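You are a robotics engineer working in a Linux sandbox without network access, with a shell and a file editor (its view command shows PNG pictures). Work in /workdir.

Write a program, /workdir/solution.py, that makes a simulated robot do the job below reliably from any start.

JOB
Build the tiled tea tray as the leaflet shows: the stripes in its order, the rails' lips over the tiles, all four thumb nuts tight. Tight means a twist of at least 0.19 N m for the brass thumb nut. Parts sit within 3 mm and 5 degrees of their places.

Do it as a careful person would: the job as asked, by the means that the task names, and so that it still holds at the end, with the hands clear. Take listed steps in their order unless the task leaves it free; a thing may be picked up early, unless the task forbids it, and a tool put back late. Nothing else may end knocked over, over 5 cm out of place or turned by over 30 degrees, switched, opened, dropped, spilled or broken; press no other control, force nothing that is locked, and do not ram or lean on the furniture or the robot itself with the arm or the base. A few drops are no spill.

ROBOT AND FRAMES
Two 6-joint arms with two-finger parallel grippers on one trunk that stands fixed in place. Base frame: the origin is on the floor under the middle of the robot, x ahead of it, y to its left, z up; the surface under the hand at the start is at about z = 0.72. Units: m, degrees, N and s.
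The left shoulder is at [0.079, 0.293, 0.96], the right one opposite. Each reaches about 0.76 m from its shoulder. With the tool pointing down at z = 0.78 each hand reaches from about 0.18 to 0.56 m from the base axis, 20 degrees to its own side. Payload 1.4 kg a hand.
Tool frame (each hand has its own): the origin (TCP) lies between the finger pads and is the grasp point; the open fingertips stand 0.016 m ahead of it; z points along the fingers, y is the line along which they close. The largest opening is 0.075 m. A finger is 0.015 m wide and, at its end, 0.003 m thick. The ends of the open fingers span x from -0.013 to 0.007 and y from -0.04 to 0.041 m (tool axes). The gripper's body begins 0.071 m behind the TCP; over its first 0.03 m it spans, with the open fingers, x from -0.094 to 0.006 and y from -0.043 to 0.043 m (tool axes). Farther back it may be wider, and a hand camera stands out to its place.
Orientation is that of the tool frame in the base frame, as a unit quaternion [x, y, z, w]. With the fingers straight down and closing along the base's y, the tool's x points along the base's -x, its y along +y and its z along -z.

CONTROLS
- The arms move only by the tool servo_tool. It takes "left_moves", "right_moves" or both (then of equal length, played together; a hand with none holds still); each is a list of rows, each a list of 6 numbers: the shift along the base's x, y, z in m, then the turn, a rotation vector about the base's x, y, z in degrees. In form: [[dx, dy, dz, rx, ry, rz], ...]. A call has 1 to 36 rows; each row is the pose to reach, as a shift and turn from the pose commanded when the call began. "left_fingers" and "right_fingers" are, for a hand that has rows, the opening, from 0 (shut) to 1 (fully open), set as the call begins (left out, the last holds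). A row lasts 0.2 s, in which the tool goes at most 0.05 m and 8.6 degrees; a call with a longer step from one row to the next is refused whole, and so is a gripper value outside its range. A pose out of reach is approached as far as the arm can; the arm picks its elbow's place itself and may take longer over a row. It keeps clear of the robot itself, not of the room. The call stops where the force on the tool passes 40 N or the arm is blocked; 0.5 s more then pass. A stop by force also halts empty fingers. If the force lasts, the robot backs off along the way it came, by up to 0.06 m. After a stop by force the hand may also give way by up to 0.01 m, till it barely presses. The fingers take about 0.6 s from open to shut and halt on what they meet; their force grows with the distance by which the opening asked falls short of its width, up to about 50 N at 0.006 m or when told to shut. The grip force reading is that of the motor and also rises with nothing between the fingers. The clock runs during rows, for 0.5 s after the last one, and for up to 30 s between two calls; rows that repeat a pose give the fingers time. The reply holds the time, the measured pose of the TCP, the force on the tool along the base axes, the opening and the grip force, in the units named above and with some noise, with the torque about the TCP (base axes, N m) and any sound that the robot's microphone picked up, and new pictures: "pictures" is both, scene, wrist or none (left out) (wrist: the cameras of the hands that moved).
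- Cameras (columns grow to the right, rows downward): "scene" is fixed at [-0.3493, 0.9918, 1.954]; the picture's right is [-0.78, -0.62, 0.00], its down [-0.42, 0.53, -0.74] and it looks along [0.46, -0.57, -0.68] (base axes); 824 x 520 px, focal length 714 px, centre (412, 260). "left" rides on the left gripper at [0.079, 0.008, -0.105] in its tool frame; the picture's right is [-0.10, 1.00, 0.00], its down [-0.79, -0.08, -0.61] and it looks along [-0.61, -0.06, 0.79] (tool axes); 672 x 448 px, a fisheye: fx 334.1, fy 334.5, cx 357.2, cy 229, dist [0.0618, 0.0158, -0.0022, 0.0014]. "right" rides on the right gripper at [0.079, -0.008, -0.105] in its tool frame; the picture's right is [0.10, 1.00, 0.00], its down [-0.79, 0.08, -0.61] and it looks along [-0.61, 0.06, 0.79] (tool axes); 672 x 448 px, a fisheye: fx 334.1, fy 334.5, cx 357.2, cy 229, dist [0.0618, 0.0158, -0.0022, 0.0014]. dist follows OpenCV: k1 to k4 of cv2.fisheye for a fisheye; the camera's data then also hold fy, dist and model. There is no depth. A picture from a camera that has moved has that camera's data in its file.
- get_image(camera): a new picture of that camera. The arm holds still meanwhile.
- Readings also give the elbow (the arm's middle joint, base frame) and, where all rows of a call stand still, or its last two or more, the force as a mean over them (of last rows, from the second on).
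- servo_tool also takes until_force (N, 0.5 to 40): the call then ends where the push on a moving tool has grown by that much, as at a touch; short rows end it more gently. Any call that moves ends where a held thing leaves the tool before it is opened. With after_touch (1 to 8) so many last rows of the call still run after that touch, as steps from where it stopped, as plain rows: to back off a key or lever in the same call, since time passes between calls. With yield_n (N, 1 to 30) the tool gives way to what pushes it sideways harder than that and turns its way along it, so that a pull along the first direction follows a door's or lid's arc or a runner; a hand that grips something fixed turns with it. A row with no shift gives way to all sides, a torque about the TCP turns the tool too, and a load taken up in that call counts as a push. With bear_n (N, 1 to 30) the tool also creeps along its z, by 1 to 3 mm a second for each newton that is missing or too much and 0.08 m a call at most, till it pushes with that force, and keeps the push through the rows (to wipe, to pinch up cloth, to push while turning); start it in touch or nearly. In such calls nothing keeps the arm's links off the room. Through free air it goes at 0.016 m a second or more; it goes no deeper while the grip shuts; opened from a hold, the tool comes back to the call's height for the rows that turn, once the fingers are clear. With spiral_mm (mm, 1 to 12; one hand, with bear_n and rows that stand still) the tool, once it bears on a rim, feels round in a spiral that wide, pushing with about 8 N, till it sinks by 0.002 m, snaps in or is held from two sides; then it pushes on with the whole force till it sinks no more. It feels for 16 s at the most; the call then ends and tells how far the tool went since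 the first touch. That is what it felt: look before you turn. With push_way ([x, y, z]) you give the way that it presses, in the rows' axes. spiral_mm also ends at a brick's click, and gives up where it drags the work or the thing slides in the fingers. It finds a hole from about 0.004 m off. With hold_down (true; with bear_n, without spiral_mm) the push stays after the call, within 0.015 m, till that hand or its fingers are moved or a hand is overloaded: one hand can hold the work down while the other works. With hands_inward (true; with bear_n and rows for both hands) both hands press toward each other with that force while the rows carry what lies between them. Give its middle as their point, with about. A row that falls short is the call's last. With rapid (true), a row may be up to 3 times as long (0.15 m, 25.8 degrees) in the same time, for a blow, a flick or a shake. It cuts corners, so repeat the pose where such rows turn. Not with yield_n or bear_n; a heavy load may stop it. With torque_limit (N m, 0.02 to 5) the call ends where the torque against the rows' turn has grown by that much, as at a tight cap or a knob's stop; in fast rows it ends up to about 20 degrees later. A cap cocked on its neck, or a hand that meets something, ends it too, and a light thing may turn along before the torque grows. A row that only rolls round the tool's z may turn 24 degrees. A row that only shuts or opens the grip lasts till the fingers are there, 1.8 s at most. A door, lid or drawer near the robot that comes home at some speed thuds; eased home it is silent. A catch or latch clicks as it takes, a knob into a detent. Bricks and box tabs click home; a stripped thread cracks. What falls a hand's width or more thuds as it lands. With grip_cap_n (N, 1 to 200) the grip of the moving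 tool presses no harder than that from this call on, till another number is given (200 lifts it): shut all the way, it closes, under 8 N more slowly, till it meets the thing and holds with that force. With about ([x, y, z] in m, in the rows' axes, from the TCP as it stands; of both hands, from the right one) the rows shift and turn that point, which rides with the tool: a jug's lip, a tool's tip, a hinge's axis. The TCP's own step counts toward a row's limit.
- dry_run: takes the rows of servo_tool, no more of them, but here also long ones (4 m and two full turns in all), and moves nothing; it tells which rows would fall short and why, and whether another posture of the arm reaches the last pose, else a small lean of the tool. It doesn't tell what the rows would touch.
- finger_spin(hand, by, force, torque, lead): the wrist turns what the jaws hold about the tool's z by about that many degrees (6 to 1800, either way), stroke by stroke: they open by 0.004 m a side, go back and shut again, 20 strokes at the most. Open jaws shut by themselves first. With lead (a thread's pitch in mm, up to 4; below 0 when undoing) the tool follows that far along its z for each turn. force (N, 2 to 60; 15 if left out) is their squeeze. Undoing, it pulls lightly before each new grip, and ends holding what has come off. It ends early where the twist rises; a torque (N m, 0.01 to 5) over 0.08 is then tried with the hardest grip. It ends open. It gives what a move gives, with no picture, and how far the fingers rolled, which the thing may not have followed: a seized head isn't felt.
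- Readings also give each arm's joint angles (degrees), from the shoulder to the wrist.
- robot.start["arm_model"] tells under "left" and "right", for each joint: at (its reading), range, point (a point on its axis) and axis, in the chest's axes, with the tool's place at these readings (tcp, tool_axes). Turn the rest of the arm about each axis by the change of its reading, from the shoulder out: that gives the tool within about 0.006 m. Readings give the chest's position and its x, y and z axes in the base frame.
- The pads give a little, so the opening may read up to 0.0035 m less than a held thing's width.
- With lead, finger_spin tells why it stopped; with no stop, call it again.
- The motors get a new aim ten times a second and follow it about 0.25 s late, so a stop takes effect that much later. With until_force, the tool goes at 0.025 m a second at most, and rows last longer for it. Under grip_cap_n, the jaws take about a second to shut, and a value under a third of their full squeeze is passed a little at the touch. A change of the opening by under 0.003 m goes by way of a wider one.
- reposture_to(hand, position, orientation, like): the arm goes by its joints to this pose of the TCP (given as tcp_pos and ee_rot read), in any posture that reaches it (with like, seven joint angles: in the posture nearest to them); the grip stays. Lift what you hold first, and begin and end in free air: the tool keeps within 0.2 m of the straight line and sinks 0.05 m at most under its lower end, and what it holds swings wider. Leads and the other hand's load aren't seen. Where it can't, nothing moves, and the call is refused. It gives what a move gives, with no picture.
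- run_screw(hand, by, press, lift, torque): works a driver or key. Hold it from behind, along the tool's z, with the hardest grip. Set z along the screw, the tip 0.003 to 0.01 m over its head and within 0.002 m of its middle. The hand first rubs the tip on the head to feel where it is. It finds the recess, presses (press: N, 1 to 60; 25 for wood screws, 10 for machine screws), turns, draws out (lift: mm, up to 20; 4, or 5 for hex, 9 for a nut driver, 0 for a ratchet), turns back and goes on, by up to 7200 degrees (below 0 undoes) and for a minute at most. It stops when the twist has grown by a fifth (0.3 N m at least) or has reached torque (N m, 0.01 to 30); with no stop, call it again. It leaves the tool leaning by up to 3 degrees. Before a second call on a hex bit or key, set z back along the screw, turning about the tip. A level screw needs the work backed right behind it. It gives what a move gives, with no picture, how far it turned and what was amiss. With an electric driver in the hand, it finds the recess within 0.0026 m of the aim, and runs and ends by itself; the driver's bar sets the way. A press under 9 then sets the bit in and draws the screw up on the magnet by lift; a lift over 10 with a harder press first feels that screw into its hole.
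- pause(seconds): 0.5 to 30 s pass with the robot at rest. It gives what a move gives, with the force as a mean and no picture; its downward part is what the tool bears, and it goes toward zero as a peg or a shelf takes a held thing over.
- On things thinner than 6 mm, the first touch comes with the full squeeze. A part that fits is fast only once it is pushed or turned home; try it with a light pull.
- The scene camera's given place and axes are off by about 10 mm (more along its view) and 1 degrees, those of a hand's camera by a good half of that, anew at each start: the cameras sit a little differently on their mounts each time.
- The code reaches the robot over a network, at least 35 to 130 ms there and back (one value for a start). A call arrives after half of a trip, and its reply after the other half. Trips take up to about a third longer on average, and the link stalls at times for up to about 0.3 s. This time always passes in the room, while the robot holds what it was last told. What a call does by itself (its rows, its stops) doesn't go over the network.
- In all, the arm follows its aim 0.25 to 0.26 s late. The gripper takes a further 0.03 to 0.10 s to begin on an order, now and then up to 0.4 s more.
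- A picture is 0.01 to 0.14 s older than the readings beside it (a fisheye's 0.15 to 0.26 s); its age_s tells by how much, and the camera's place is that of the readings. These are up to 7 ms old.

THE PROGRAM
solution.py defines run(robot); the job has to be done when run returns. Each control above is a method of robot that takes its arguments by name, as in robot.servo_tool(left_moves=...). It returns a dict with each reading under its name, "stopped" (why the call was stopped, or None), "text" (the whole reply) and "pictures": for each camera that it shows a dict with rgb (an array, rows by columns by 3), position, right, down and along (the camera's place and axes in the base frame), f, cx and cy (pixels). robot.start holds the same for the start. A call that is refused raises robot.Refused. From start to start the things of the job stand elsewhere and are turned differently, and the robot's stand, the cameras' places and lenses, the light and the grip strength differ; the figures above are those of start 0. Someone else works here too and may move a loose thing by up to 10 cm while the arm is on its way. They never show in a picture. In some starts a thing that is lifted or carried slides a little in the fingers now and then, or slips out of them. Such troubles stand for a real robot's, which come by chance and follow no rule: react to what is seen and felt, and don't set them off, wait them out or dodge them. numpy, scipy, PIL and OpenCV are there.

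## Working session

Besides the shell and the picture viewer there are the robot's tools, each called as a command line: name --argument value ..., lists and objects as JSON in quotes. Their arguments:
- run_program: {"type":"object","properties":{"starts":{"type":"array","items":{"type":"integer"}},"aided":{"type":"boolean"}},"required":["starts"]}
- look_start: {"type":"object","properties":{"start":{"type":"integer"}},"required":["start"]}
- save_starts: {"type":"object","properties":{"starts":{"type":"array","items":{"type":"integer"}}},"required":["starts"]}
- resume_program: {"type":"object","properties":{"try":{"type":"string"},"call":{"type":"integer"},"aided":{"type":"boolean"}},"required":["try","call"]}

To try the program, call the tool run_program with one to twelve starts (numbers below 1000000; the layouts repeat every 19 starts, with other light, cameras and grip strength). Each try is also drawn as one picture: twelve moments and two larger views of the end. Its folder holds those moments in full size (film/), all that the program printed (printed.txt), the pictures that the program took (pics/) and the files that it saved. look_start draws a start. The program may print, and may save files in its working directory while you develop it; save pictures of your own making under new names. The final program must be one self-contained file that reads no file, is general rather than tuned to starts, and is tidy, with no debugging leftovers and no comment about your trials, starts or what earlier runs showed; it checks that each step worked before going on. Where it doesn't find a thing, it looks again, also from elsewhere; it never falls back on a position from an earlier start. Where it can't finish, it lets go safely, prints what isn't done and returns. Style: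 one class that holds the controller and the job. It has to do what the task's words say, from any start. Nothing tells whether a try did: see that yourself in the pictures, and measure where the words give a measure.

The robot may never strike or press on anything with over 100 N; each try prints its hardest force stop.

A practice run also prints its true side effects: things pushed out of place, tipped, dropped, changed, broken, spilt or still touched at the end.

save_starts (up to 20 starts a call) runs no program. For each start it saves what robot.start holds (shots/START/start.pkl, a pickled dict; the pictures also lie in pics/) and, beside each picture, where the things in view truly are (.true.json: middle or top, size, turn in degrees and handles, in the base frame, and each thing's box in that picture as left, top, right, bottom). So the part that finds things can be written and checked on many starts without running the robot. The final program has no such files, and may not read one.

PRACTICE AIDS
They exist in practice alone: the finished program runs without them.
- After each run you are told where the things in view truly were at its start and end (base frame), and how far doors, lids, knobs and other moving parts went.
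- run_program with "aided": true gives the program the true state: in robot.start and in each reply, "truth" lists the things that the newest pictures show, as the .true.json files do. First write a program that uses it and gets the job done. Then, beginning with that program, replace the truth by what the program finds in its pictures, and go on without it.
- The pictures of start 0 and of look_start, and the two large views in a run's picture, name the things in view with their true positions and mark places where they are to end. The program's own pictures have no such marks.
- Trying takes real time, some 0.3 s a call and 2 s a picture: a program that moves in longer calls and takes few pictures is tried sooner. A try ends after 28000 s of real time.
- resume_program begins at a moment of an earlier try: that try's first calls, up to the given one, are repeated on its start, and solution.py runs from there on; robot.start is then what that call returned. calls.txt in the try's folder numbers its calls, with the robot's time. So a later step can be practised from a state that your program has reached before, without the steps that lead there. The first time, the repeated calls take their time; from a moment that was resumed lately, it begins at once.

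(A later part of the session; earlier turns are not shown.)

```bash
cd /workdir && cat src/a_geometry.py src/b_kit.py src/c_vision.py
```

```text
"""Builds the tiled tea tray: twelve tiles, two rails, two handle bars and four thumb nuts.

Parts are found and measured by fitting their outlines to the hand cameras' pictures.  The
arms' readings are corrected by a model that is fitted to pictures of the board at the start,
and again locally at every look.  Lengths are in m, angles in rad.
"""
import itertools
from types import SimpleNamespace as Record

import cv2
import numpy as np

MM, DEG = 0.001, np.pi / 180
TABLE = 0.72
SIDES = ('left', 'right')
UP = np.array([0.0, 0.0, 1.0])


# ---------------------------------------------------------------- poses (4 x 4 matrices)

def rigid(shift=(0, 0, 0), turn=(0, 0, 0)):
    pose = np.eye(4)
    pose[:3, :3] = cv2.Rodrigues(np.array(turn, float))[0]
    pose[:3, 3] = shift
    return pose


def flat_pose(x, y, z, yaw):
    return rigid((x, y, z), (0, 0, yaw))


def inverse(pose):
    out = np.eye(4)
    out[:3, :3] = pose[:3, :3].T
    out[:3, 3] = -pose[:3, :3].T @ pose[:3, 3]
    return out


def apply(pose, points):
    return np.asarray(points) @ pose[:3, :3].T + pose[:3, 3]


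def nudged(pose, step, pivot=None):
    """The pose shifted by step[:3] and turned by step[3:] about the pivot (its own origin)."""
    pivot = pose[:3, 3] if pivot is None else pivot
    motion = rigid(turn=step[3:])
    motion[:3, 3] = pivot + step[:3] - motion[:3, :3] @ pivot
    return motion @ pose


def difference(goal, pose):
    """The step with which nudged() takes the pose to the goal."""
    turn = cv2.Rodrigues(goal[:3, :3] @ pose[:3, :3].T)[0].ravel()
    return np.r_[goal[:3, 3] - pose[:3, 3], turn]


def yaw_of(pose):
    return np.arctan2(pose[1, 0], pose[0, 0])


def wrap(angle, period=2 * np.pi):
    return (angle + period / 2) % period - period / 2


def norm(vectors):
    return np.linalg.norm(vectors, axis=-1)


def unit(vectors):
    return vectors / np.maximum(norm(vectors), 1e-12)[..., None]


def without(things, *unwanted):
    return [thing for thing in things if not any(thing is other for other in unwanted)]


def frame(axes, origin):
    """A pose from three roughly orthogonal axes."""
    u, _, vt = np.linalg.svd(np.array(axes, float).T)
    pose = rigid(origin)
    pose[:3, :3] = u @ vt
    return pose


def quaternion_pose(position, quaternion):
    vector, w = np.array(quaternion[:3], float), quaternion[3]
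    return rigid(position, unit(vector) * 2 * np.arctan2(norm(vector), w))


# ---------------------------------------------------------------- the kit
# A part's frame has its origin in the middle of its underside, x along its length and z up.
# Colours are log brightness, pink against green and blue against yellow, relative to the table's wood.

COLOURS = {'walnut': (-0.75, 0.17, -0.02), 'mat': (-0.62, -0.24, 0.11), 'brass': (-0.5, -0.43, -0.9),
           'white': (0.33, 0.04, 0.20), 'beige': (0.08, 0.01, -0.05), 'grey': (-0.02, 0.05, 0.26),
           'black': (-1.05, 0.06, 0.20)}
WIDTHS = {'white': 0.030, 'beige': 0.030, 'grey': 0.016, 'black': 0.016}
STRIPES = ('white', 'grey', 'white', 'black', 'beige', 'black',
           'white', 'grey', 'beige', 'grey', 'white', 'black')  # the leaflet's, left to right
KIT = [('tile', colour) for colour in STRIPES] + [('rail', None)] * 2 + [('bar', None)] * 2 + [('nut', None)] * 4
TILE_LENGTH, TILE_HEIGHT = 0.140, 0.010
POCKET, FLOOR, FRAME_TOP = 0.282, 0.010, 0.013
STUD_U, STUD_V, STUD_TOP, STUD_RADIUS = 0.153, 0.0825, 0.052, 0.0025
STUDS = [(u * STUD_U, v * STUD_V) for u in (-1, 1) for v in (-1, 1)]
RAIL_HEIGHT, BAR_HEIGHT = 0.014, 0.012
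NUT_RADIUS, NUT_HEIGHT, NUT_RIM = 0.0128, 0.012, 0.009
MAT_HEIGHT = 0.008


def polygon(corners, z, drop, colour, group=0):
    """Samples along a face's outline, given anticlockwise, with a wall of that drop below it.

    A row is: point (3), outward normal (3), drop, colour (3), group.  Sides along x are in
    the given group, sides along y in the next."""
    corners, rows = np.array(corners, float), []
    for a, b, wall in zip(corners, np.roll(corners, -1, 0), np.broadcast_to(drop, len(corners))):
        length, way = norm(b - a), unit(b - a)
        if length > 0.008:
            for s in np.linspace(0.0025, length - 0.0025, int(max(5, length / 0.008))):
                rows.append([*(a + s * way), z, way[1], -way[0], 0, wall, *COLOURS[colour],
                             group + (abs(way[1]) > 0.7)])
    return np.array(rows)


def rectangle(half_x, half_y, y=0.0):
    return [(-half_x, y - half_y), (half_x, y - half_y), (half_x, y + half_y), (-half_x, y + half_y)]


def circle(x, y, z, radius, drop, colour, group, count=10):
    """Samples on a rim, as polygon() gives them; a negative radius makes it a hole."""
    return np.array([[x + radius * np.cos(a), y + radius * np.sin(a), z, np.cos(a), np.sin(a), 0,
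                      drop, *COLOURS[colour], group] for a in np.arange(count) * 2 * np.pi / count])


def box(half_x, half_y, low, high, x=0.0, y=0.0):
    return [(x - half_x, y - half_y, low), (x + half_x, y + half_y, high)]


def make_part(kind, colour=None, pose=None):
    """A part of the kit, with its outline (for seeing) and its boxes (for hiding and touching).
    Its play is by how many mm its pose may be off."""
    if kind == 'tile':
        size = (TILE_LENGTH, WIDTHS[colour], TILE_HEIGHT)
        outline = [polygon(rectangle(size[0] / 2, size[1] / 2), size[2], size[2], colour)]
        boxes = [box(size[0] / 2, size[1] / 2, 0, size[2])]
    elif kind == 'rail':
        size, end, lip, side = (0.330, 0.023, RAIL_HEIGHT), 0.165, 0.141, 0.0115
        corners = [(-end, -side), (end, -side), (end, side), (lip, side), (lip, side + 0.005),
                   (-lip, side + 0.005), (-lip, side), (-end, side)]
        drops = np.where(np.arange(8) == 4, 0.006, RAIL_HEIGHT)
        outline = [polygon(corners, RAIL_HEIGHT, drops, 'walnut')]
        outline += [circle(x, 0, RAIL_HEIGHT, -0.00355, 0, 'walnut', 2) for x in (-STUD_U, STUD_U)]
        boxes = [box(end, side, 0, RAIL_HEIGHT), box(lip, 0.0025, 0.008, RAIL_HEIGHT, y=side + 0.0025)]
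    elif kind == 'bar':
        size = (0.188, 0.023, BAR_HEIGHT)
        outline = [polygon(rectangle(0.094, 0.0115), BAR_HEIGHT, BAR_HEIGHT, 'walnut')]
        outline += [circle(x, 0, BAR_HEIGHT, -0.0039, 0, 'walnut', 2) for x in (-STUD_V, STUD_V)]
        boxes = [box(0.094, 0.0115, 0, BAR_HEIGHT), box(0.045, 0.004, 0.033, 0.041)]
        boxes += [box(0.004, 0.004, BAR_HEIGHT, 0.041, x=x) for x in (-0.042, 0.042)]
    elif kind == 'nut':
        size = (2 * NUT_RADIUS, 2 * NUT_RADIUS, NUT_HEIGHT)
        outline = [circle(0, 0, NUT_HEIGHT, NUT_RADIUS, NUT_RIM, 'brass', 0, 24),
                   circle(0, 0, NUT_HEIGHT, -0.0029, 0, 'brass', 1, 8)]
        boxes = [box(x * NUT_RADIUS, y * NUT_RADIUS, 0, NUT_HEIGHT) for x, y in ((0.9, 0.42), (0.42, 0.9), (0.7, 0.7))]
    else:
        size = (0.330, 0.188, FRAME_TOP)
        outline = [polygon(rectangle(0.165, 0.094), FRAME_TOP, FRAME_TOP, 'walnut'),
                   polygon(rectangle(0.035, 0.009, y=-0.056), FLOOR + 0.0002, 0, 'white', 2)]
        boxes = [box(0.165, 0.094, 0, FLOOR)]
        boxes += [box(0.165, 0.0115, 0, FRAME_TOP, y=y) for y in (-STUD_V, STUD_V)]
        boxes += [box(0.012, 0.094, 0, FRAME_TOP, x=x) for x in (-STUD_U, STUD_U)]
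        boxes += [box(STUD_RADIUS, STUD_RADIUS, FLOOR, STUD_TOP, x, y) for x, y in STUDS]
    return Record(kind=kind, colour=colour, size=np.array(size), outline=np.vstack(outline),
                  boxes=np.array(boxes), pose=pose, fitted=False, play=0.0 if kind == 'board' else 1.5)


def stripe_place(index):
    """A tile's pose on the board; the pocket's slack is shared between the gaps and the two ends."""
    widths = [WIDTHS[colour] for colour in STRIPES]
    u = sum(widths[:index]) + widths[index] / 2 - sum(widths) / 2 + (index - 5.5) * 0.3 * MM
    return flat_pose(u, 0, FLOOR, np.pi / 2)

# ---------------------------------------------------------------- pictures

FINGER_Z = np.array([-68, -50, -40, -30, -20, -10, -5, 0, 4, 8, 12, 16]) * MM
FINGER_THICKNESS = np.array([31, 23.7, 19.6, 15.45, 11.25, 7.25, 6.5, 5.6, 4.9, 4.2, 3.5, 2.7]) * MM
FINGER_BACK = -np.array([80, 65, 56.5, 47.4, 38.6, 29.7, 25.1, 20.7, 16.9, 12.2, 7.7, 3.2]) * MM
FINGER_FRONT, TIP = 0.006, 0.016
CONTRAST = np.array([[0.3, 0.4, 0.3], [1.6, -1.6, 0.0], [0.0, -1.2, 1.2]], np.float32)


def camera_pose(picture):
    return frame([picture['right'], picture['down'], picture['along']], picture['position'])


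def make_view(picture, pose, wood):
    """A picture with its lens, its camera's pose and the colour that the table has in it."""
    image = cv2.GaussianBlur(np.asarray(picture['rgb']), (0, 0), 0.6)
    return Record(image=image, wood=np.asarray(wood, np.float32), pose=pose,
                  focal=np.array([picture['f'], picture.get('fy', picture['f'])]),
                  centre=np.array([picture['cx'], picture['cy']]), dist=picture.get('dist'),
                  clear=np.ones(image.shape[:2], np.uint8))


def to_pixels(view, local):
    """Pixels of points given in the camera's frame."""
    if view.dist is None:
        return local[..., :2] / np.maximum(local[..., 2:], 1e-3) * view.focal + view.centre
    radius = np.maximum(np.hypot(local[..., 0], local[..., 1]), 1e-9)
    angle, k = np.minimum(np.arctan2(radius, local[..., 2]), 1.6), view.dist
    square = angle * angle
    bent = angle * (1 + square * (k[0] + square * (k[1] + square * (k[2] + square * k[3]))))
    return local[..., :2] * (bent / radius)[..., None] * view.focal + view.centre


def project(view, points):
    return to_pixels(view, (points - view.pose[:3, 3]) @ view.pose[:3, :3])


def sample(image, pixels, nearest=False):
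    """The image's values at any array of pixels; zero outside of it."""
    grid = pixels.astype(np.float32).reshape(len(pixels), -1, 2)
    values = cv2.remap(image, grid, None, cv2.INTER_NEAREST if nearest else cv2.INTER_LINEAR)
    return values.reshape(pixels.shape[:-1] + image.shape[2:])


def balanced(view, rgb):
    """Colours scaled so that the table's wood is 1 in each channel."""
    return (rgb.astype(np.float32) + 4) / view.wood


def log_colour(rgb):
    logs = np.log(np.maximum(rgb, 0.01))
    return logs @ np.array([[0, 1, 0], [1, -1.7, 0.7], [0, -1, 1]], np.float32).T


def likeness(colour, wanted, spread=(0.7, 0.07, 0.2)):
    """From 0 to 1: how like the wanted log colour these are, in light or in shadow."""
    scaled = (colour - np.asarray(wanted, np.float32)) / np.asarray(spread, np.float32)
    return np.exp(-0.5 * (scaled * scaled).sum(-1))


def mask_hand(view, tool, gap):
    """Marks the pixels that the hand's own fingers and body cover."""
    front = np.full_like(FINGER_Z, FINGER_FRONT)
    hulls = [[(x, y, z) for x in (-0.09, FINGER_FRONT) for y in np.linspace(-0.05, 0.05, 9)
              for z in (-0.066, -0.11)]]
    for side in (-1, 1):
        hulls.append(np.vstack([np.c_[x, side * (gap / 2 + y), FINGER_Z] for x, y in
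                                ((front, 0 * front), (FINGER_BACK, 0 * front), (front, FINGER_THICKNESS))]))
    covered = np.zeros_like(view.clear)
    for hull in hulls:
        pixels = np.round(project(view, apply(tool, hull))).astype(np.int32)
        cv2.fillConvexPoly(covered, cv2.convexHull(pixels), 1)
    covered[[0, -1]] = covered[:, [0, -1]] = 1
    view.clear = 1 - cv2.dilate(covered, np.ones((7, 7), np.uint8))


def mask_part(view, part):
    """Marks the pixels that a part covers."""
    covered = np.zeros_like(view.clear)
    for low, high in part.boxes:
        cuts = np.linspace(low[0], high[0], 2 + int((high[0] - low[0]) / 0.03))
        for ends in zip(cuts, cuts[1:]):
            corners = apply(part.pose, list(itertools.product(ends, (low[1], high[1]), (low[2], high[2]))))
            cv2.fillConvexPoly(covered, cv2.convexHull(np.round(project(view, corners)).astype(np.int32)), 1)
    view.clear = view.clear * (1 - cv2.dilate(covered, np.ones((7, 7), np.uint8)))


def hidden(points, eye, parts):
    """Which of the points lie behind a part's box, as seen from the eye."""
    frames = np.array([inverse(part.pose) for part in parts for _ in part.boxes])
    boxes = np.concatenate([part.boxes for part in parts])
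    start = points @ frames[:, :3, :3].transpose(0, 2, 1) + frames[:, None, :3, 3]
    ray = (frames[:, :3, :3] @ eye + frames[:, :3, 3])[:, None] - start + 1e-9
    low, high = (boxes[:, :1] + 3e-4 - start) / ray, (boxes[:, 1:] - 3e-4 - start) / ray
    enter, leave = np.minimum(low, high).max(-1), np.maximum(low, high).min(-1)
    return ((leave > np.maximum(enter, 0)) & (enter < 1)).any(0)


def visible_outline(view, part, others):
    """The samples of a part's edges that the view shows, in the base frame."""
    rows, eye = part.outline, apply(inverse(part.pose), view.pose[:3, 3])
    top, out, drop = rows[:, :3], rows[:, 3:6], rows[:, 6:7]
    along = np.cross(UP, out)
    across = eye - top - ((eye - top) * along).sum(1)[:, None] * along
    wall = np.maximum(view.focal[0] * drop[:, 0] * (unit(across) * out).sum(1) / norm(eye - top), 0)
    thin, wide = wall < 3, wall >= 3
    points = [top - 0.4 * drop * UP * (thin & (wall > 0))[:, None], (top - drop * UP)[wide]]
    tangents, inward = [along, along[wide]], [-out, np.tile(UP, (wide.sum(), 1))]
    noise = [np.where(thin, 0.4 + 0.3 * wall, 0.5), np.full(wide.sum(), 0.9)]
    colours, groups = [rows[:, 7:10], rows[wide, 7:10]], [rows[:, 10], np.full(wide.sum(), -1)]
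    if part.kind == 'board':
        for stud in STUDS:
            sight = np.r_[eye[:2] - stud, 0]
            if norm(sight) > 0.3 * (eye[2] - STUD_TOP):
                side = np.repeat([[1], [-1]], 7, 0) * unit(np.cross(UP, sight))
                heights = np.tile(np.linspace(FRAME_TOP + 0.004, STUD_TOP - 0.004, 7), 2)
                points.append(np.r_[stud, 0] + heights[:, None] * UP + STUD_RADIUS * side)
                tangents.append(np.tile(UP, (14, 1)))
                inward.append(-side)
                noise.append(np.full(14, 0.5))
                colours.append(np.tile(COLOURS['brass'], (14, 1)))
                groups.append(np.full(14, 4))
    points, turn = apply(part.pose, np.vstack(points)), part.pose[:3, :3].T
    keep = sample(view.clear, project(view, points), True) > 0
    if keep.any():
        keep[keep] = ~hidden(points[keep], view.pose[:3, 3], [part, *others])
    return Record(points=points[keep], tangents=np.vstack(tangents)[keep] @ turn,
                  inward=np.vstack(inward)[keep] @ turn, noise=np.concatenate(noise)[keep],
                  colours=np.vstack(colours)[keep], groups=np.concatenate(groups)[keep])


def find_edges(view, edge, reach):
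    """Looks across each sample, by so many pixels, and notes the strongest steps of colour."""
    offsets = np.vstack([np.zeros(3), np.eye(3) * 1e-4])[:, None]
    pixels, *shifted = project(view, edge.points + offsets)
    slopes = np.stack([(other - pixels) / 1e-4 for other in shifted], -1)
    along = unit(np.einsum('nij,nj->ni', slopes, edge.tangents))
    across = np.c_[-along[:, 1], along[:, 0]]
    slope = np.einsum('ni,nij->nj', across, slopes)
    outward = -np.sign((slope * edge.inward).sum(1))[:, None]
    across, edge.slope = across * outward, slope * outward
    steps = np.arange(-reach - 2.5, reach + 2.6, 0.5)
    line = pixels[:, None] + steps[:, None] * across[:, None]
    profile = sum(balanced(view, sample(view.image, line + k * along[:, None])) for k in (-1.5, 0, 1.5)) / 3
    jump = norm((profile[:, 4:] - profile[:, :-4]) @ CONTRAST.T)
    before, here, after = jump[:, 2:-4], jump[:, 3:-3], jump[:, 4:-2]
    contrast = here / (profile[:, :-10].mean(-1) / 2 + profile[:, 10:].mean(-1) / 2 + 0.15)
    spread = np.where(edge.colours[:, None, 2:] < -0.5, (1.0, 0.3, 0.45), (1.0, 0.09, 0.3))
    own = likeness(log_colour(profile[:, :-10]), edge.colours[:, None], spread)
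    strength = (here >= before) * (here > after) * contrast ** 2 / (contrast ** 2 + 0.012)
    strength *= (0.35 + 0.65 * own) * sample(view.clear, line[:, 5:-5], True)
    place = steps[5:-5] + 0.25 * (after - before) / np.maximum(2 * here - before - after, 1e-9)
    best = np.argsort(-strength, 1)[:, :2 + int(reach) // 3]
    edge.peaks, edge.strength = np.take_along_axis(place, best, 1), np.take_along_axis(strength, best, 1)
    return edge


def measure(view, part, others, reach):
    edge = visible_outline(view, part, others)
    return find_edges(view, edge, reach) if len(edge.points) else None


def response(edge, pivot):
    """How far, in pixels, each sample moves across its edge for a step of nudged()."""
    return np.c_[edge.slope, np.cross(edge.points - pivot, edge.slope)]


def agreement(edge, width, shift=0.0):
    """For each sample: the weight of the best step near it, and where that step lies."""
    weight = edge.strength * np.exp(-0.5 * ((edge.peaks - shift) / width) ** 2)
    best = weight.argmax(1)[:, None]
    return np.take_along_axis(weight, best, 1)[:, 0], np.take_along_axis(edge.peaks, best, 1)[:, 0]


def best_guess(score, size, count=300, rounds=5):
    """Maximises score(guesses, round) over a vector with a standard normal prior, by sampling."""
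    random = np.random.default_rng(0)
    guesses = random.normal(size=(3 * count, size)) * random.uniform(0.2, 1.3, (3 * count, 1))
    for index in range(rounds):
        best = guesses[np.argsort(-score(guesses, index))[:12]]
        jitter = random.normal(size=(count, size)) * (random.random((count, size)) < 0.7)
        guesses = np.vstack([best, best[random.integers(12, size=count)] + jitter * 0.5 * 0.55 ** index])
    return best[0]


def search_step(edges, pivot, freedom, reach):
    """The step, within the freedom (columns of standard deviations), that best meets the edges."""
    moves = np.vstack([response(edge, pivot) for edge in edges]) @ freedom
    grid = np.arange(-reach - 2, reach + 2.1, 0.5)
    rows = np.arange(len(moves)) * len(grid)

    def score(guesses, index):
        width = max(1.0, 0.2 * reach * 0.7 ** index)
        table = np.vstack([(edge.strength[:, :, None] * np.exp(
            -0.5 * ((edge.peaks[:, :, None] - grid) / width) ** 2)).max(1) for edge in edges])
        cells = np.clip((guesses @ moves.T - grid[0]) * 2 + 0.5, 0, len(grid) - 1).astype(int)
        return table.ravel()[cells + rows].sum(1) - 0.4 * (guesses ** 2).sum(1)

    return freedom @ best_guess(score, freedom.shape[1])


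def polish(views, parts, free, others=(), widths=(1.6, 1.1, 0.9)):
    """Moves the free views and parts, each given as (thing, freedom, pivot), till the outlines
    lie on the edges.  Returns the information matrix of the fit."""
    starts = np.cumsum([0] + [freedom.shape[1] for _, freedom, _ in free])
    origins, total = [thing.pose for thing, _, _ in free], np.zeros(starts[-1])
    for width in widths:
        information, pull = np.eye(len(total)), -total
        for view in views:
            for part in parts:
                edge = measure(view, part, [p for p in (*parts, *others) if p is not part], 3)
                if edge is None:
                    continue
                weight, offset = agreement(edge, width)
                weight = weight / (edge.noise ** 2 * 2)
                rows = np.zeros((len(weight), len(total)))
                for (thing, freedom, pivot), start in zip(free, starts):
                    if thing is view or thing is part:
                        sign = -1 if thing is view else 1
                        rows[:, start:start + freedom.shape[1]] = sign * response(edge, pivot) @ freedom
                information += rows.T @ (rows * weight[:, None])
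                pull += rows.T @ (weight * offset)
        total = total + np.linalg.solve(information, pull)
        for (thing, freedom, pivot), origin, start in zip(free, origins, starts):
            thing.pose = nudged(origin, freedom @ total[start:start + freedom.shape[1]], pivot)
    return information


def freedom_of(*deviations, axes=np.eye(3)):
    """Columns for the shifts (mm) and turns (degrees) that are not zero, along the given axes."""
    scaled = np.kron(np.eye(2), axes[:3, :3]) * np.array(deviations) * np.repeat([MM, DEG], 3)
    return scaled[:, np.array(deviations) > 0]


def support(views, part, others=(), width=1.3):
    """How well each group of a part's edges is seen where it is expected: {group: (share, count)}."""
    edges = [edge for edge in (measure(view, part, others, 3) for view in views) if edge]
    if not edges:
        return {}
    weight = np.concatenate([agreement(edge, width * edge.noise[:, None] / 0.45)[0] for edge in edges])
    groups = np.concatenate([edge.groups for edge in edges])
    return {int(g): (weight[groups == g].mean(), int((groups == g).sum())) for g in np.unique(groups) if g >= 0}


def wood_colour(picture):
    """The table's colour in a picture: the commonest bright, warm colour."""
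    rgb = np.asarray(picture['rgb'], np.float32)[::3, ::3].reshape(-1, 3) + 4
    colour = log_colour(rgb)
    warm = (np.abs(colour[:, 2] + 0.37) < 0.17) & (np.abs(colour[:, 1] + 0.07) < 0.13)
    warm &= colour[:, 0] > np.percentile(colour[warm, 0], 80) - 0.3
    return np.median(rgb[warm], 0)


def ground_grid(low, high, z, step):
    xs, ys = np.arange(low[0], high[0], step), np.arange(low[1], high[1], step)
    return np.stack(np.broadcast_arrays(xs[:, None], ys[None, :], z), -1)


def walnut_in(colour):
    return likeness(colour, COLOURS['walnut'], (0.8, 0.07, 0.28))


def lock_on_board(view, board, freedom):
    """Moves a view that may be far off, till the board lies on the walnut patch nearest to it.
    Returns the information matrix of the view's pose and how well the board's edges then show."""
    patches = (walnut_in(log_colour(balanced(view, cv2.GaussianBlur(view.image, (0, 0), 1.2)))) > 0.3).astype(np.uint8) * view.clear
    patches = cv2.connectedComponents(cv2.morphologyEx(patches, cv2.MORPH_OPEN, np.ones((5, 5))))[1]
    inner = apply(board.pose, ground_grid((-0.15, -0.08), (0.151, 0.081), FLOOR, 0.01))
    hits = np.bincount(sample(patches.astype(np.float32), project(view, inner), True).astype(int).ravel())
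    if len(hits) < 2:
        return None, 0.0
    patch = (patches == 1 + hits[1:].argmax()).astype(np.uint8)
    patch = cv2.fillConvexPoly(patch, cv2.convexHull(cv2.findNonZero(patch)), 1)
    border = (patch - cv2.erode(patch, np.ones((3, 3)))) * cv2.erode(view.clear, np.ones((13, 13)))
    inward = cv2.distanceTransform(1 - border, cv2.DIST_L2, 5) * (2.0 * patch - 1).astype(np.float32)
    origin, pivot, total = view.pose, view.pose[:3, 3].copy(), np.zeros(freedom.shape[1])
    for width in (40, 40, 30, 20, 14, 10, 7, 5, 4, 3):
        edge = measure(view, board, [], 1)
        if edge is None:
            return None, 0.0
        offset = sample(inward, project(view, edge.points))
        weight = np.isin(edge.groups, (0, 1)) / (width ** 2 + offset ** 2)
        rows = -response(edge, pivot) @ freedom
        total += np.linalg.solve(np.eye(len(total)) + rows.T @ (rows * weight[:, None]),
                                 rows.T @ (weight * offset) - total)
        view.pose = nudged(origin, freedom @ total, pivot)
    edge, middle = measure(view, board, [], 7), board.pose[:3, 3]
    if edge is None:
        return None, 0.0
    view.pose = nudged(view.pose, -search_step([edge], middle, freedom_of(2, 2, 2, 0.7, 0.7, 0.4), 7), middle)
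    freedom = freedom_of(10, 10, 10, 3, 3, 3)
    information = polish([view], [board], [(view, freedom, view.pose[:3, 3].copy())], widths=(2, 1.5, 1.1, 0.9))
    shares = [share for share, _ in support([view], board).values()]
    scale = np.linalg.inv(freedom)
    return scale.T @ information @ scale, np.mean(shares) if len(shares) > 3 else 0.0


def finger_outline(gap):
    """The edges of the open fingers that their camera sees, in the tool's frame."""
    points, tangents, inward = [], [], []
    for side in (-1, 1):
        z = np.linspace(-0.048, 0.0145, 40)
        thickness, back = np.interp(z, FINGER_Z, FINGER_THICKNESS), np.interp(z, FINGER_Z, FINGER_BACK)
        curves = [(np.c_[np.full(40, FINGER_FRONT), side * (gap / 2 + thickness), z], (0, -side, 0)),
                  (np.c_[back, side * (gap / 2 - 0.0004 + 0.0554 * (TIP - z)), z][6:], (1, 0, 0)),
                  (np.array([(FINGER_FRONT, side * (gap / 2 + y), TIP) for y in np.linspace(0.001, 0.002, 5)]),
                   (0, 0, -1))]
        for curve, way in curves:
            points.append(curve)
            tangents.append(unit(np.gradient(curve, axis=0)))
            inward.append(np.tile(way, (len(curve), 1)))
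    points = np.vstack(points)
    return Record(points=points, tangents=np.vstack(tangents), inward=np.vstack(inward),
                  colours=np.tile((-1.7, 0.04, 0.2), (len(points), 1)))


def fit_mount(view, gap):
    """The camera's true pose in the tool's frame.  The view is a mean of pictures with open
    fingers, and its pose the nominal mount."""
    edge, nominal = finger_outline(gap), view.pose
    shade = cv2.GaussianBlur(np.clip(np.log(balanced(view, view.image)[..., 0]), -1.7, -0.7), (0, 0), 2)
    inside, outside = (edge.points + d * edge.inward for d in (0.0015, -0.0025))
    shifts = np.eye(3) * 0.008

    def score(guesses, _):
        moved = (guesses @ shifts)[:, None]
        step = sample(shade, project(view, outside - moved)) - sample(shade, project(view, inside - moved))
        return step.sum(1) - 0.5 * (guesses ** 2).sum(1)

    freedom = freedom_of(10, 10, 10, 0.5, 0.5, 0.5)
    total = np.r_[best_guess(score, 3, 400, 6) @ shifts / 0.010, 0, 0, 0]
    for width in (4, 3, 2, 1.5, 1, 1):
        view.pose = nudged(nominal, freedom @ total)
        weight, offset = agreement(find_edges(view, edge, 2 * width + 1), width)
        rows = -response(edge, view.pose[:3, 3]) @ freedom
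        total += np.linalg.solve(np.eye(6) + rows.T @ (rows * weight[:, None]), rows.T @ (weight * offset) - total)
    return nudged(nominal, freedom @ total), weight.mean()
```

```bash
cd /workdir && cat src/d_arm.py src/e_search.py
```

```text
# ---------------------------------------------------------------- the arms
# Joints: azimuth, shoulder, elbow, wrist pitch, wrist lean and roll.  All of this takes stacks.

DOWN = np.diag([-1.0, 1.0, -1.0, 1.0])
SHOULDER_OUT, UPPER_ARM, FOREARM, ELBOW_STRAIGHT = 0.020, 0.264, 0.2522, 13.75 * DEG
WRIST, HAND, TCP_ASIDE = 0.0739, 0.1665, 0.0442
JOINT_LOW = np.array([-120, -20, 27, -60, -60, -113]) * DEG
JOINT_HIGH = np.array([120, 105, 155, 82, 60, 113]) * DEG
# Spread of an arm's errors: joint offsets, wrist sag, pose of its foot and of its tool, arm sag.
ARM_ERRORS = np.r_[np.full(6, 3.5 * DEG), 0.5 * DEG, 0.3 * DEG, np.full(3, 0.01), np.full(3, 0.6 * DEG),
                   np.full(3, 0.002), np.full(3, 0.4 * DEG), np.full(2, 0.6 * DEG)]


def about(axis, angle):
    angle = np.asarray(angle, float)
    pose = np.tile(np.eye(4), angle.shape + (1, 1))
    i, j = (axis + 1) % 3, (axis + 2) % 3
    pose[..., i, i] = pose[..., j, j] = np.cos(angle)
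    pose[..., j, i], pose[..., i, j] = np.sin(angle), -np.sin(angle)
    return pose


def tool_pose(position, yaw=0.0, tilt=0.0, lean=0.0):
    """Fingers down; tilt points them away from the camera, lean to one side."""
    return rigid(position) @ about(2, yaw) @ about(0, lean) @ about(1, -tilt) @ DOWN


def forward(joints):
    """The tool's pose in the frame of the arm's foot."""
    azimuth, shoulder, elbow, pitch, lean, roll = np.moveaxis(joints, -1, 0)
    return (about(2, azimuth) @ rigid((SHOULDER_OUT, 0, 0)) @ about(1, shoulder) @ rigid((0, 0, UPPER_ARM))
            @ about(1, elbow - ELBOW_STRAIGHT) @ rigid((0, 0, FOREARM)) @ about(1, pitch + ELBOW_STRAIGHT - np.pi)
            @ rigid((0, 0, -WRIST)) @ about(0, lean) @ about(2, roll) @ rigid((-TCP_ASIDE, 0, -HAND)) @ DOWN)


def backward(pose):
    """The joints for a tool pose.  Out of reach, the elbow goes on past straight."""
    wrist = pose[..., :3, 3] - TCP_ASIDE * pose[..., :3, 0] - HAND * pose[..., :3, 2]
    azimuth = np.arctan2(wrist[..., 1], wrist[..., 0])
    turn = about(2, -azimuth) @ pose @ DOWN
    slant = np.arctan2(turn[..., 0, 2], turn[..., 2, 2])
    out = norm(wrist[..., :2]) + WRIST * np.sin(slant) - SHOULDER_OUT
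    up = wrist[..., 2] + WRIST * np.cos(slant)
    cosine = (out ** 2 + up ** 2 - UPPER_ARM ** 2 - FOREARM ** 2) / (2 * UPPER_ARM * FOREARM)
    bend = np.arccos(np.clip(cosine, -1, 1)) - 3 * np.maximum(cosine - 1, 0)
    shoulder = np.arctan2(out, up) - np.arctan2(FOREARM * np.sin(bend), UPPER_ARM + FOREARM * np.cos(bend))
    elbow = bend + ELBOW_STRAIGHT
    return np.stack([azimuth, shoulder, elbow, slant + np.pi - shoulder - elbow,
                     -np.arcsin(np.clip(turn[..., 1, 2], -1, 1)), np.arctan2(turn[..., 1, 0], turn[..., 1, 1])], -1)


def joint_offsets(errors, joints):
    offsets = np.zeros_like(joints) + errors[:6]
    upper, fore = np.sin(joints[..., 1]), np.sin(joints[..., 1:3].sum(-1) - ELBOW_STRAIGHT)
    hand = np.sin(joints[..., 1:4].sum(-1))
    offsets[..., 1] += errors[20] * (upper + 0.6 * fore + 0.15 * hand - 1)
    offsets[..., 2] += errors[21] * (fore + 0.25 * hand - 1)
    offsets[..., 3] += errors[6] * hand
    offsets[..., 4] -= errors[7] * np.sin(joints[..., 4])
    return offsets


def true_tool(foot, errors, read):
    """Where the tool truly is when it reads like that."""
    joints = backward(inverse(foot) @ read)
    return (foot @ rigid(errors[8:11], errors[11:14]) @ forward(joints + joint_offsets(errors, joints))
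            @ rigid(errors[14:17], errors[17:20]))


def joints_for(foot, errors, tool):
    """The joints, as read and as they truly are, that put the tool there."""
    joints = backward(inverse(foot @ rigid(errors[8:11], errors[11:14])) @ tool
                      @ inverse(rigid(errors[14:17], errors[17:20])))
    return joints - joint_offsets(errors, joints), joints


def joint_room(joints):
    """The least distance of any joint from its limit; negative beyond it."""
    return np.minimum(joints - JOINT_LOW, JOINT_HIGH - joints).min(-1)


def path_between(start, goal, pace):
    """Poses for the rows of a move, in the foot's frame.  The wrist swings round the foot, so that
    the way stays within reach, and a level load stays level."""
    def numbers(pose):
        wrist = pose[:3, 3] - TCP_ASIDE * pose[:3, 0] - HAND * pose[:3, 2]
        azimuth = np.arctan2(wrist[1], wrist[0])
        turn = about(2, -azimuth) @ pose @ DOWN
        return np.array([azimuth, norm(wrist[:2]), pose[2, 3], np.arctan2(-turn[0, 1], turn[1, 1]),
                         np.arctan2(turn[2, 0], turn[2, 2]), np.arcsin(turn[2, 1])])

    def pose_at(share):
        azimuth, radius, height, yaw, tilt, lean = first + share * (last - first)
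        pose = tool_pose((0, 0, 0), azimuth + yaw, tilt, lean)
        pose[:3, 3] = radius * about(2, azimuth)[:3, 0] + TCP_ASIDE * pose[:3, 0] + HAND * pose[:3, 2]
        pose[2, 3] = height
        return forward(np.clip(backward(pose), JOINT_LOW - (0, 0, 8 * DEG, 0, 0, 4 * DEG), JOINT_HIGH + 4 * DEG))

    first, last = numbers(start), numbers(goal)
    rough = [pose_at(share) for share in np.linspace(0, 1, 7)]
    steps = [difference(b, a) for a, b in zip(rough, rough[1:])]
    count = int(np.ceil(6 * max(max(norm(s[:3]) / 0.044, norm(s[3:]) / (7.5 * DEG), 1e-6) for s in steps) / pace))
    return [pose_at((index + 1) / count) for index in range(count)]


# ---------------------------------------------------------------- finding things on the table

PLAN_STEP, CLUTTER_HEIGHT = 0.002, 0.085


def plan_view(views, origin, half, z=TABLE + 0.014, step=PLAN_STEP):
    """The log colours of a level square round the origin's pose, blended from the views."""
    grid = apply(flat_pose(*origin[:2, 3], z, yaw_of(origin)), ground_grid(-np.array(half), half, 0.0, step))
    total, weights = np.zeros(grid.shape, np.float32), np.zeros(grid.shape[:2], np.float32)
    for view in views:
        pixels, sight = project(view, grid), view.pose[:3, 3] - grid
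        weight = sample(view.clear, pixels, True) * (sight[..., 2] / (sight * sight).sum(-1)) ** 4
        total += weight[..., None] * log_colour(balanced(view, sample(view.image, pixels)))
        weights += weight
    return Record(colour=total / np.maximum(weights, 1e-9)[..., None], seen=weights > 0, grid=grid)


def turned(plan, image, angle):
    """The image turned so that the direction at that angle runs along its rows; also a function
    from a place in it to the point on the table."""
    rows, columns = image.shape[:2]
    c, s = np.cos(angle), np.sin(angle)
    size = np.array([abs(c) * rows + abs(s) * columns, abs(s) * rows + abs(c) * columns]).astype(int)
    matrix = np.array([[s, c], [c, -s]])
    matrix = np.c_[matrix, np.array([columns, rows]) / 2 - matrix @ size / 2]
    image = cv2.warpAffine(image, matrix, tuple(size.tolist()), flags=cv2.INTER_LINEAR | cv2.WARP_INVERSE_MAP)
    corner = plan.grid[0, 0]
    axes = np.array([plan.grid[0, 1] - corner, plan.grid[1, 0] - corner])
    return image, lambda row, column: corner + np.stack([column, row, np.ones_like(row)], -1) @ matrix.T @ axes


def peaks_of(score, floor, count):
    rows, columns = np.nonzero((score > floor) & (score >= cv2.dilate(score, np.ones((7, 7)))))
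    order = np.argsort(-score[rows, columns])[:count]
    return rows[order], columns[order]


def find_board(views, origin, half):
    """The board's rough pose, its front toward the robot, or None."""
    step = 0.006
    plan = plan_view(views, origin, half, TABLE + FRAME_TOP, step)
    walnut = np.minimum(1.5 * walnut_in(plan.colour), 1) * plan.seen
    wood = likeness(plan.colour, (0, 0, 0), (0.6, 0.06, 0.12)) * plan.seen
    best, pose = 0.4, None
    for angle in np.arange(0, np.pi, 4 * DEG):
        image, place = turned(plan, np.dstack([walnut, 0.3 * wood - walnut]).astype(np.float32), angle)
        inner, outer = cv2.blur(image, (55, 31)), cv2.blur(image[..., 1], (63, 39))
        score = inner[..., 0] + (outer * 63 * 39 - inner[..., 1] * 55 * 31) / (63 * 39 - 55 * 31)
        if score.max() > best:
            best, middle = score.max(), place(*np.unravel_index(score.argmax(), score.shape))
            pose = flat_pose(*middle[:2], TABLE, angle + yaw_of(origin))
    if pose is not None and pose[:2, 1] @ pose[:2, 3] < 0:
        pose = pose @ about(2, np.pi)
    return pose


def block(kind, pose, boxes):
    return Record(kind=kind, pose=pose, boxes=np.array(boxes))


def find_mats(plan):
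    """The green mats, as things with a pose and a box."""
    green = (likeness(plan.colour, COLOURS['mat'], (0.6, 0.07, 0.12)) > 0.3).astype(np.uint8) * plan.seen
    green = cv2.morphologyEx(green, cv2.MORPH_OPEN, np.ones((2, 2)))
    count, labels = cv2.connectedComponents(cv2.dilate(green, np.ones((19, 19))))
    mats = []
    for label in range(1, count):
        points = plan.grid[(labels == label) & (green > 0)][:, :2]
        if len(points) * PLAN_STEP ** 2 > 0.01:
            middle, size, angle = cv2.minAreaRect(points.astype(np.float32))
            mats.append(block('mat', flat_pose(*middle, TABLE, angle * DEG),
                              [box(size[0] / 2 - MM, size[1] / 2 - MM, 0, MAT_HEIGHT)]))
    return mats


def find_clutter(plan, board, things):
    """Whatever else stands beside or behind the kit, as rows of boxes."""
    bare = likeness(cv2.blur(plan.colour, (3, 3)), (-0.1, 0, -0.03), (0.9, 0.05, 0.055)) > 0.25
    local = apply(inverse(board.pose), plan.grid)
    other = ~bare & plan.seen & (local[..., 1] > -0.07)
    other &= (ground_height(plan.grid.reshape(-1, 3), things, 0.006) == TABLE).reshape(other.shape)
    other = (cv2.blur(other.astype(np.float32), (7, 7)) > 0.5).astype(np.uint8)
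    other = cv2.morphologyEx(other, cv2.MORPH_OPEN, np.ones((19, 19)), borderValue=0)
    count, labels = cv2.connectedComponents(other)
    clutter = []
    for label in range(1, count):
        u, v = local[labels == label][:, :2].T
        bands = np.floor((v - v.min()) / 0.01)
        if len(u) * PLAN_STEP ** 2 > 0.004:
            clutter.append(block('clutter', board.pose, [
                [(u[bands == k].min(), v[bands == k].min(), 0), (u[bands == k].max(), v[bands == k].max(), CLUTTER_HEIGHT)]
                for k in np.unique(bands)]))
    return clutter


def find_strips(plan, shapes):
    """Guesses at where strips of each (length, width) lie, as rows of score, x, y, yaw and colour.
    A strip needs a step of colour along both sides and at both ends."""
    scale = np.float32([1, 4, 2.5])
    image = plan.colour * scale
    heading = np.arctan2(*(plan.grid[1, 0] - plan.grid[0, 0])[1::-1])
    guesses = {shape: [np.zeros((0, 7))] for shape in shapes}
    for angle in np.arange(0, np.pi, 3 * DEG) if shapes else ():
        colour, place = turned(plan, image, angle)
        streaks, bands = cv2.blur(colour, (31, 1))[:, ::2], cv2.blur(colour, (2, 5))[:, ::2]
        sides = ((np.roll(streaks, 1, 0) - np.roll(streaks, -1, 0)) ** 2) @ np.ones(3, np.float32)
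        ends = ((np.roll(bands, 1, 1) - np.roll(bands, -1, 1)) ** 2) @ np.ones(3, np.float32)
        sides, ends = (np.log(0.05 + g / (g + 0.008)) for g in (sides, cv2.dilate(ends, np.ones((1, 2)))))
        for length, width in shapes:
            end, piece = round(length / 4 / PLAN_STEP), round((length / 2 - 0.035) / 2 / PLAN_STEP)
            low, high = int(width / 2 / PLAN_STEP), round(width / PLAN_STEP) - int(width / 2 / PLAN_STEP)
            loose = (sides + cv2.dilate(sides, np.ones((3, 1)))) / 2
            pair = np.roll(loose, low, 0) + np.roll(loose, -high, 0)
            score = pair + sum(np.roll(term, way * shift, 1)
                               for term, shift in ((pair, piece), (ends, end)) for way in (-1, 1))
            rows, columns = peaks_of(score, -6.5, 60)
            spots = np.clip(columns[:, None] + np.linspace(-piece, piece, 5).astype(int), 0, score.shape[1] - 1)
            inside = np.median(streaks[rows[:, None], spots], 1) / scale
            guesses[length, width].append(np.c_[score[rows, columns], place(rows, 2 * columns)[:, :2],
                                                np.full(len(rows), heading + angle), inside])
    return {shape: np.vstack(rows) for shape, rows in guesses.items()}


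def find_discs(plan):
    """Places, best first, where a brass patch of a nut's size lies."""
    brass = likeness(plan.colour, COLOURS['brass'], (0.9, 0.3, 0.45)) * np.clip(-plan.colour[..., 2] / 0.4, 0, 1)
    brass = (brass * plan.seen).astype(np.float32)
    score = cv2.GaussianBlur(brass, (0, 0), 3) - cv2.GaussianBlur(brass, (0, 0), 9)
    return plan.grid[peaks_of(score, 0.12, 30)][:, :2]


def ground_height(points, things, margin=0.0):
    """The height of what lies under each point; the things count as wider by the margin."""
    heights = np.full(len(points), TABLE)
    if not len(points):
        return heights
    middle = points[:, :2].mean(0)
    radius = norm(points[:, :2] - middle).max() + 2 * margin
    for thing in things:
        if norm(thing.pose[:2, 3] - middle) > radius + norm(np.abs(thing.boxes).max((0, 1))):
            continue
        local = apply(inverse(thing.pose), points)
        for low, high in thing.boxes:
            over = ((local[:, :2] > low[:2] - margin) & (local[:, :2] < high[:2] + margin)).all(1)
            if over.any():
                local[:, 2] = high[2]
                heights = np.where(over, np.maximum(heights, apply(thing.pose, local)[:, 2]), heights)
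    return heights


def resting_pose(part, x, y, yaw, things, margin=0.0):
    """How the part lies there: on the two places that carry it, on both sides of its middle."""
    pose = flat_pose(x, y, TABLE, yaw)
    if part.kind == 'nut':
        return flat_pose(x, y, ground_height(pose[None, :3, 3], things, margin)[0], yaw)
    along = np.linspace(-0.49, 0.49, 40) * part.size[0]
    spots = np.vstack([np.c_[along, np.full(40, side * part.size[1]), 0 * along] for side in (-0.3, 0.3)])
    heights = ground_height(apply(pose, spots), things, margin).reshape(2, 40).max(0)
    slopes = (heights[20:] - heights[:20, None]) / (along[20:] - along[:20, None])
    middles = heights[20:] - slopes * along[20:]
    pair = np.unravel_index(middles.argmax(), middles.shape)
    return flat_pose(x, y, middles[pair], yaw) @ about(1, -np.arctan(slopes[pair]))


def settle_part(part, things):
    """Takes the scatter out of a part's height and tilt, if it lies level on the things."""
    rest = resting_pose(part, *part.pose[:2, 3], yaw_of(part.pose), things, -0.002)
    step = difference(rest, part.pose)
    if rest[2, 2] > 0.9999 and abs(step[2]) < 0.003 and norm(step[3:]) < max(3 * DEG, 0.003 / part.size[0]):
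        part.pose = rest


def part_freedom(part):
    """How a part may differ from its pose; one that lies level stays so."""
    play, tilted = part.play, part.pose[2, 2] < 1 - 1e-9
    turn = 0 if part.kind == 'nut' else 0.06 * play / part.size[0]
    return freedom_of(play, play, 0.5 * tilted, 0.6 * tilted, 0.3 * tilted, turn, axes=part.pose)


def top_colours(views, part, others):
    """Log colours of the part's top, one row for each spot and view."""
    spots = ground_grid(-0.4 * part.size, 0.41 * part.size, part.size[2], 0.006)[:, :3].reshape(-1, 3)
    spots, rows = apply(part.pose, spots), [np.zeros((0, 3))]
    for view in views:
        pixels = project(view, spots)
        shown = (sample(view.clear, pixels, True) > 0) & ~hidden(spots, view.pose[:3, 3], [part, *others])
        rows.append(log_colour(balanced(view, sample(view.image, pixels)))[shown])
    return np.vstack(rows)


def colour_name(colours, names):
    """The name that fits the colours best.  Glare only adds blue, so the yellower spots count."""
    if not len(colours):
        return None
    typical = np.r_[np.median(colours[:, :2], 0), np.percentile(colours[:, 2], 25)]
    return max(names, key=lambda name: likeness(typical, COLOURS[name], (0.6, 0.09, 0.14)))


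def clearness(views, part, others):
    """From 0 to 1: how clearly the part shows in the views where it is thought to lie."""
    groups = support(views, part, others)
    if 0 not in groups or groups[0][1] < 8:
        return 0.0
    if part.kind == 'nut':
        return groups[0][0]
    ends = [share for group, (share, count) in groups.items() if group > 0 and count >= 3]
    return float(np.sqrt(groups[0][0] * np.mean(ends))) if ends else 0.0


def shift_to_edges(views, part, others, freedom, reach, pivot=None):
    edges = [edge for edge in (measure(view, part, others, reach) for view in views) if edge]
    if edges:
        pivot = part.pose[:3, 3] if pivot is None else pivot
        part.pose = nudged(part.pose, search_step(edges, pivot, freedom, reach), pivot)


def fit_loose(views, part, under, others, spread=4.0, reach=9):
    """Fits a part that lies about where its pose says, on those things.  Returns how clearly it shows."""
    def rest(margin):
        return resting_pose(part, *part.pose[:2, 3], yaw_of(part.pose), under, margin)

    def fit(pose, spread, tilt=0.0):
        part.pose, turn = pose, 0 if part.kind == 'nut' else 0.07 * spread / part.size[0]
        for share in (1.0, 0.3)[:1 + (tilt > 0)]:
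            shift_to_edges(views, part, others, share * freedom_of(
                spread, spread * 0.7, 0.4 + tilt / 3, tilt, tilt, turn, axes=pose), reach)
        freedom = freedom_of(2, 2, 0.5 + tilt / 4, 1.5 + tilt / 3, 0.4 + tilt / 3, turn > 0, axes=part.pose)
        polish(views, [part], [(part, freedom, part.pose[:3, 3].copy())], others, (1.5, 1.1))
        return clearness(views, part, others) - 0.06 * (tilt > 0), part.pose

    tries = [fit(part.pose, spread)]
    rests = [rest(margin) for margin in (0.005, -0.005)]
    if not np.allclose(*rests, atol=0.003) or abs(rests[0][2, 3] - part.pose[2, 3]) > 0.001:
        tries += [fit(pose, spread / 2) for pose in rests]
    if part.kind == 'nut' and np.ptp([rest(margin)[2, 3] for margin in (-0.012, 0.014)]) > 0.002:
        tries += [fit(pose, spread / 2, 12.0) for pose in rests]
    merit, part.pose = max(tries, key=lambda attempt: attempt[0])
    return merit


def best_views(views, point, count=4):
    """The views that show the point best."""
    def merit(view):
        around = point + np.array([(0.04, 0, 0), (-0.04, 0, 0), (0, 0.04, 0), (0, -0.04, 0), (0, 0, 0)])
        sight = view.pose[:3, 3] - point
        return sample(view.clear, project(view, around), True).mean() ** 2 * sight[2] / (sight @ sight)

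    return [view for view in sorted(views, key=merit, reverse=True)[:count] if merit(view) > 0]


def overlap(part, other):
    """The share of the part's middle line that lies within the other part."""
    line = np.linspace(-0.45, 0.45, 15)[:, None] * (part.size[0], 0, 0) + (0, 0, part.size[2] / 2)
    local = apply(inverse(other.pose) @ part.pose, line) - (0, 0, other.size[2] / 2)
    return (np.abs(local) < other.size / 2 + (0, 0.002, 0.001)).all(1).mean()


def guess_places(plan, wanted, known):
    """For each wanted (kind, colour), the likeliest places apart from the known parts: (name, x, y, yaw)."""
    sizes = {name: tuple(make_part(*name).size[:2]) for name in sorted(set(wanted), key=KIT.index)}
    strips = find_strips(plan, {size for name, size in sizes.items() if name[0] != 'nut'})
    guesses = []
    for name, size in sizes.items():
        if name[0] == 'nut':
            places = np.array([(x, y, 0) for x, y in find_discs(plan)]).reshape(-1, 3)
        else:
            spread = (0.6, 0.25, 0.5) if name[0] == 'bar' else (0.6, 0.08, 0.17)
            like = likeness(strips[size][:, 4:], COLOURS[name[1] or 'walnut'], spread)
            order = np.argsort(-strips[size][:, 0] - np.log(like + 1e-9))
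            places = strips[size][order[like[order] > 0.1], 1:4]
        loose = [part for part in known if part.kind != 'board' and not part.fitted]
        places = places[ground_height(places * (1, 1, 0), loose) == TABLE]
        for rank in range(5 + 2 * wanted.count(name)):
            if len(places):
                guesses.append((rank, name, *places[0]))
                step = places - places[0]
                places = places[(norm(step[:, :2]) > 0.015) | (np.abs(wrap(step[:, 2], np.pi)) > 12 * DEG)]
    return [guess[1:] for guess in sorted(guesses, key=lambda guess: guess[0])]


def fit_guess(views, name, x, y, yaw, known, mats):
    """The part of that shape that lies about there, with the colour that it shows, or None."""
    part, tries = make_part(*name), []
    views = best_views(views, np.array([x, y, TABLE + 0.01]))
    for half_turn in (0, np.pi) if part.kind == 'rail' else (0,):
        part.pose = resting_pose(part, x, y, yaw + half_turn, mats + known)
        part.pose = part.pose @ rigid((0, -0.0025 * (part.kind == 'rail'), 0))
        tries.append((fit_loose(views, part, mats + known, known), part.pose))
    merit, part.pose = max(tries, key=lambda attempt: attempt[0])
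    if merit < 0.4:
        return None
    own = {'tile': [colour for colour in WIDTHS if WIDTHS[colour] == part.size[1]], 'nut': ['brass']}
    own = own.get(part.kind, ['walnut'])
    colour = colour_name(top_colours(views, part, known), own + ['mat', 'walnut', 'beige'])
    if colour not in own:
        return None
    part = make_part(part.kind, colour if part.kind == 'tile' else None, part.pose)
    part.merit = merit
    return part


def find_parts(views, plan, wanted, known, mats):
    """Finds as many as it can of the wanted (kind, colour) pairs, apart from the known parts."""
    found = []
    for name, x, y, yaw in guess_places(plan, wanted, known):
        sure = [part for part in found if part.merit > 0.6]
        guess = make_part(*name)
        guess.pose = resting_pose(guess, x, y, yaw, mats + known)
        if (sum((part.kind, part.colour) == name for part in sure) < wanted.count(name) + (name[0] == 'bar')
                and all(overlap(guess, part) < 0.3 or part.size[0] < guess.size[0] for part in sure)):
            found += filter(None, [fit_guess(views, name, x, y, yaw, known, mats)])
    chosen, wanted = [], list(wanted)
    for part in sorted(found, key=lambda part: -part.merit - 0.5 * (part.kind == 'rail')):
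        if (part.kind, part.colour) in wanted and all(overlap(part, other) < 0.3 for other in chosen + known):
            wanted.remove((part.kind, part.colour))
            chosen.append(part)
    return chosen


def align_views(views, board, parts):
    """Fits the views and the parts to one another.  Returns each view's information matrix."""
    for view in views:
        edges = [edge for edge in (measure(view, part, [], 7) for part in (board, *parts)) if edge]
        if edges:
            pivot = np.vstack([edge.points for edge in edges]).mean(0)
            view.pose = nudged(view.pose, -search_step(edges, pivot, freedom_of(2, 2, 2, 0.3, 0.3, 0.3), 7), pivot)
    freedom = freedom_of(3, 3, 3, 0.6, 0.6, 0.6)
    free = [(view, freedom, view.pose[:3, 3].copy()) for view in views]
    free += [(part, freedom_of(4, 4, 0.4, 0.5, 0.3, 1.5, axes=part.pose), part.pose[:3, 3].copy()) for part in parts]
    information, scale = polish(views, [board, *parts], free, widths=(3, 2, 1.3)), np.linalg.inv(freedom)
    return [scale.T @ information[k:k + 6, k:k + 6] @ scale for k in range(0, 6 * len(views), 6)]
```

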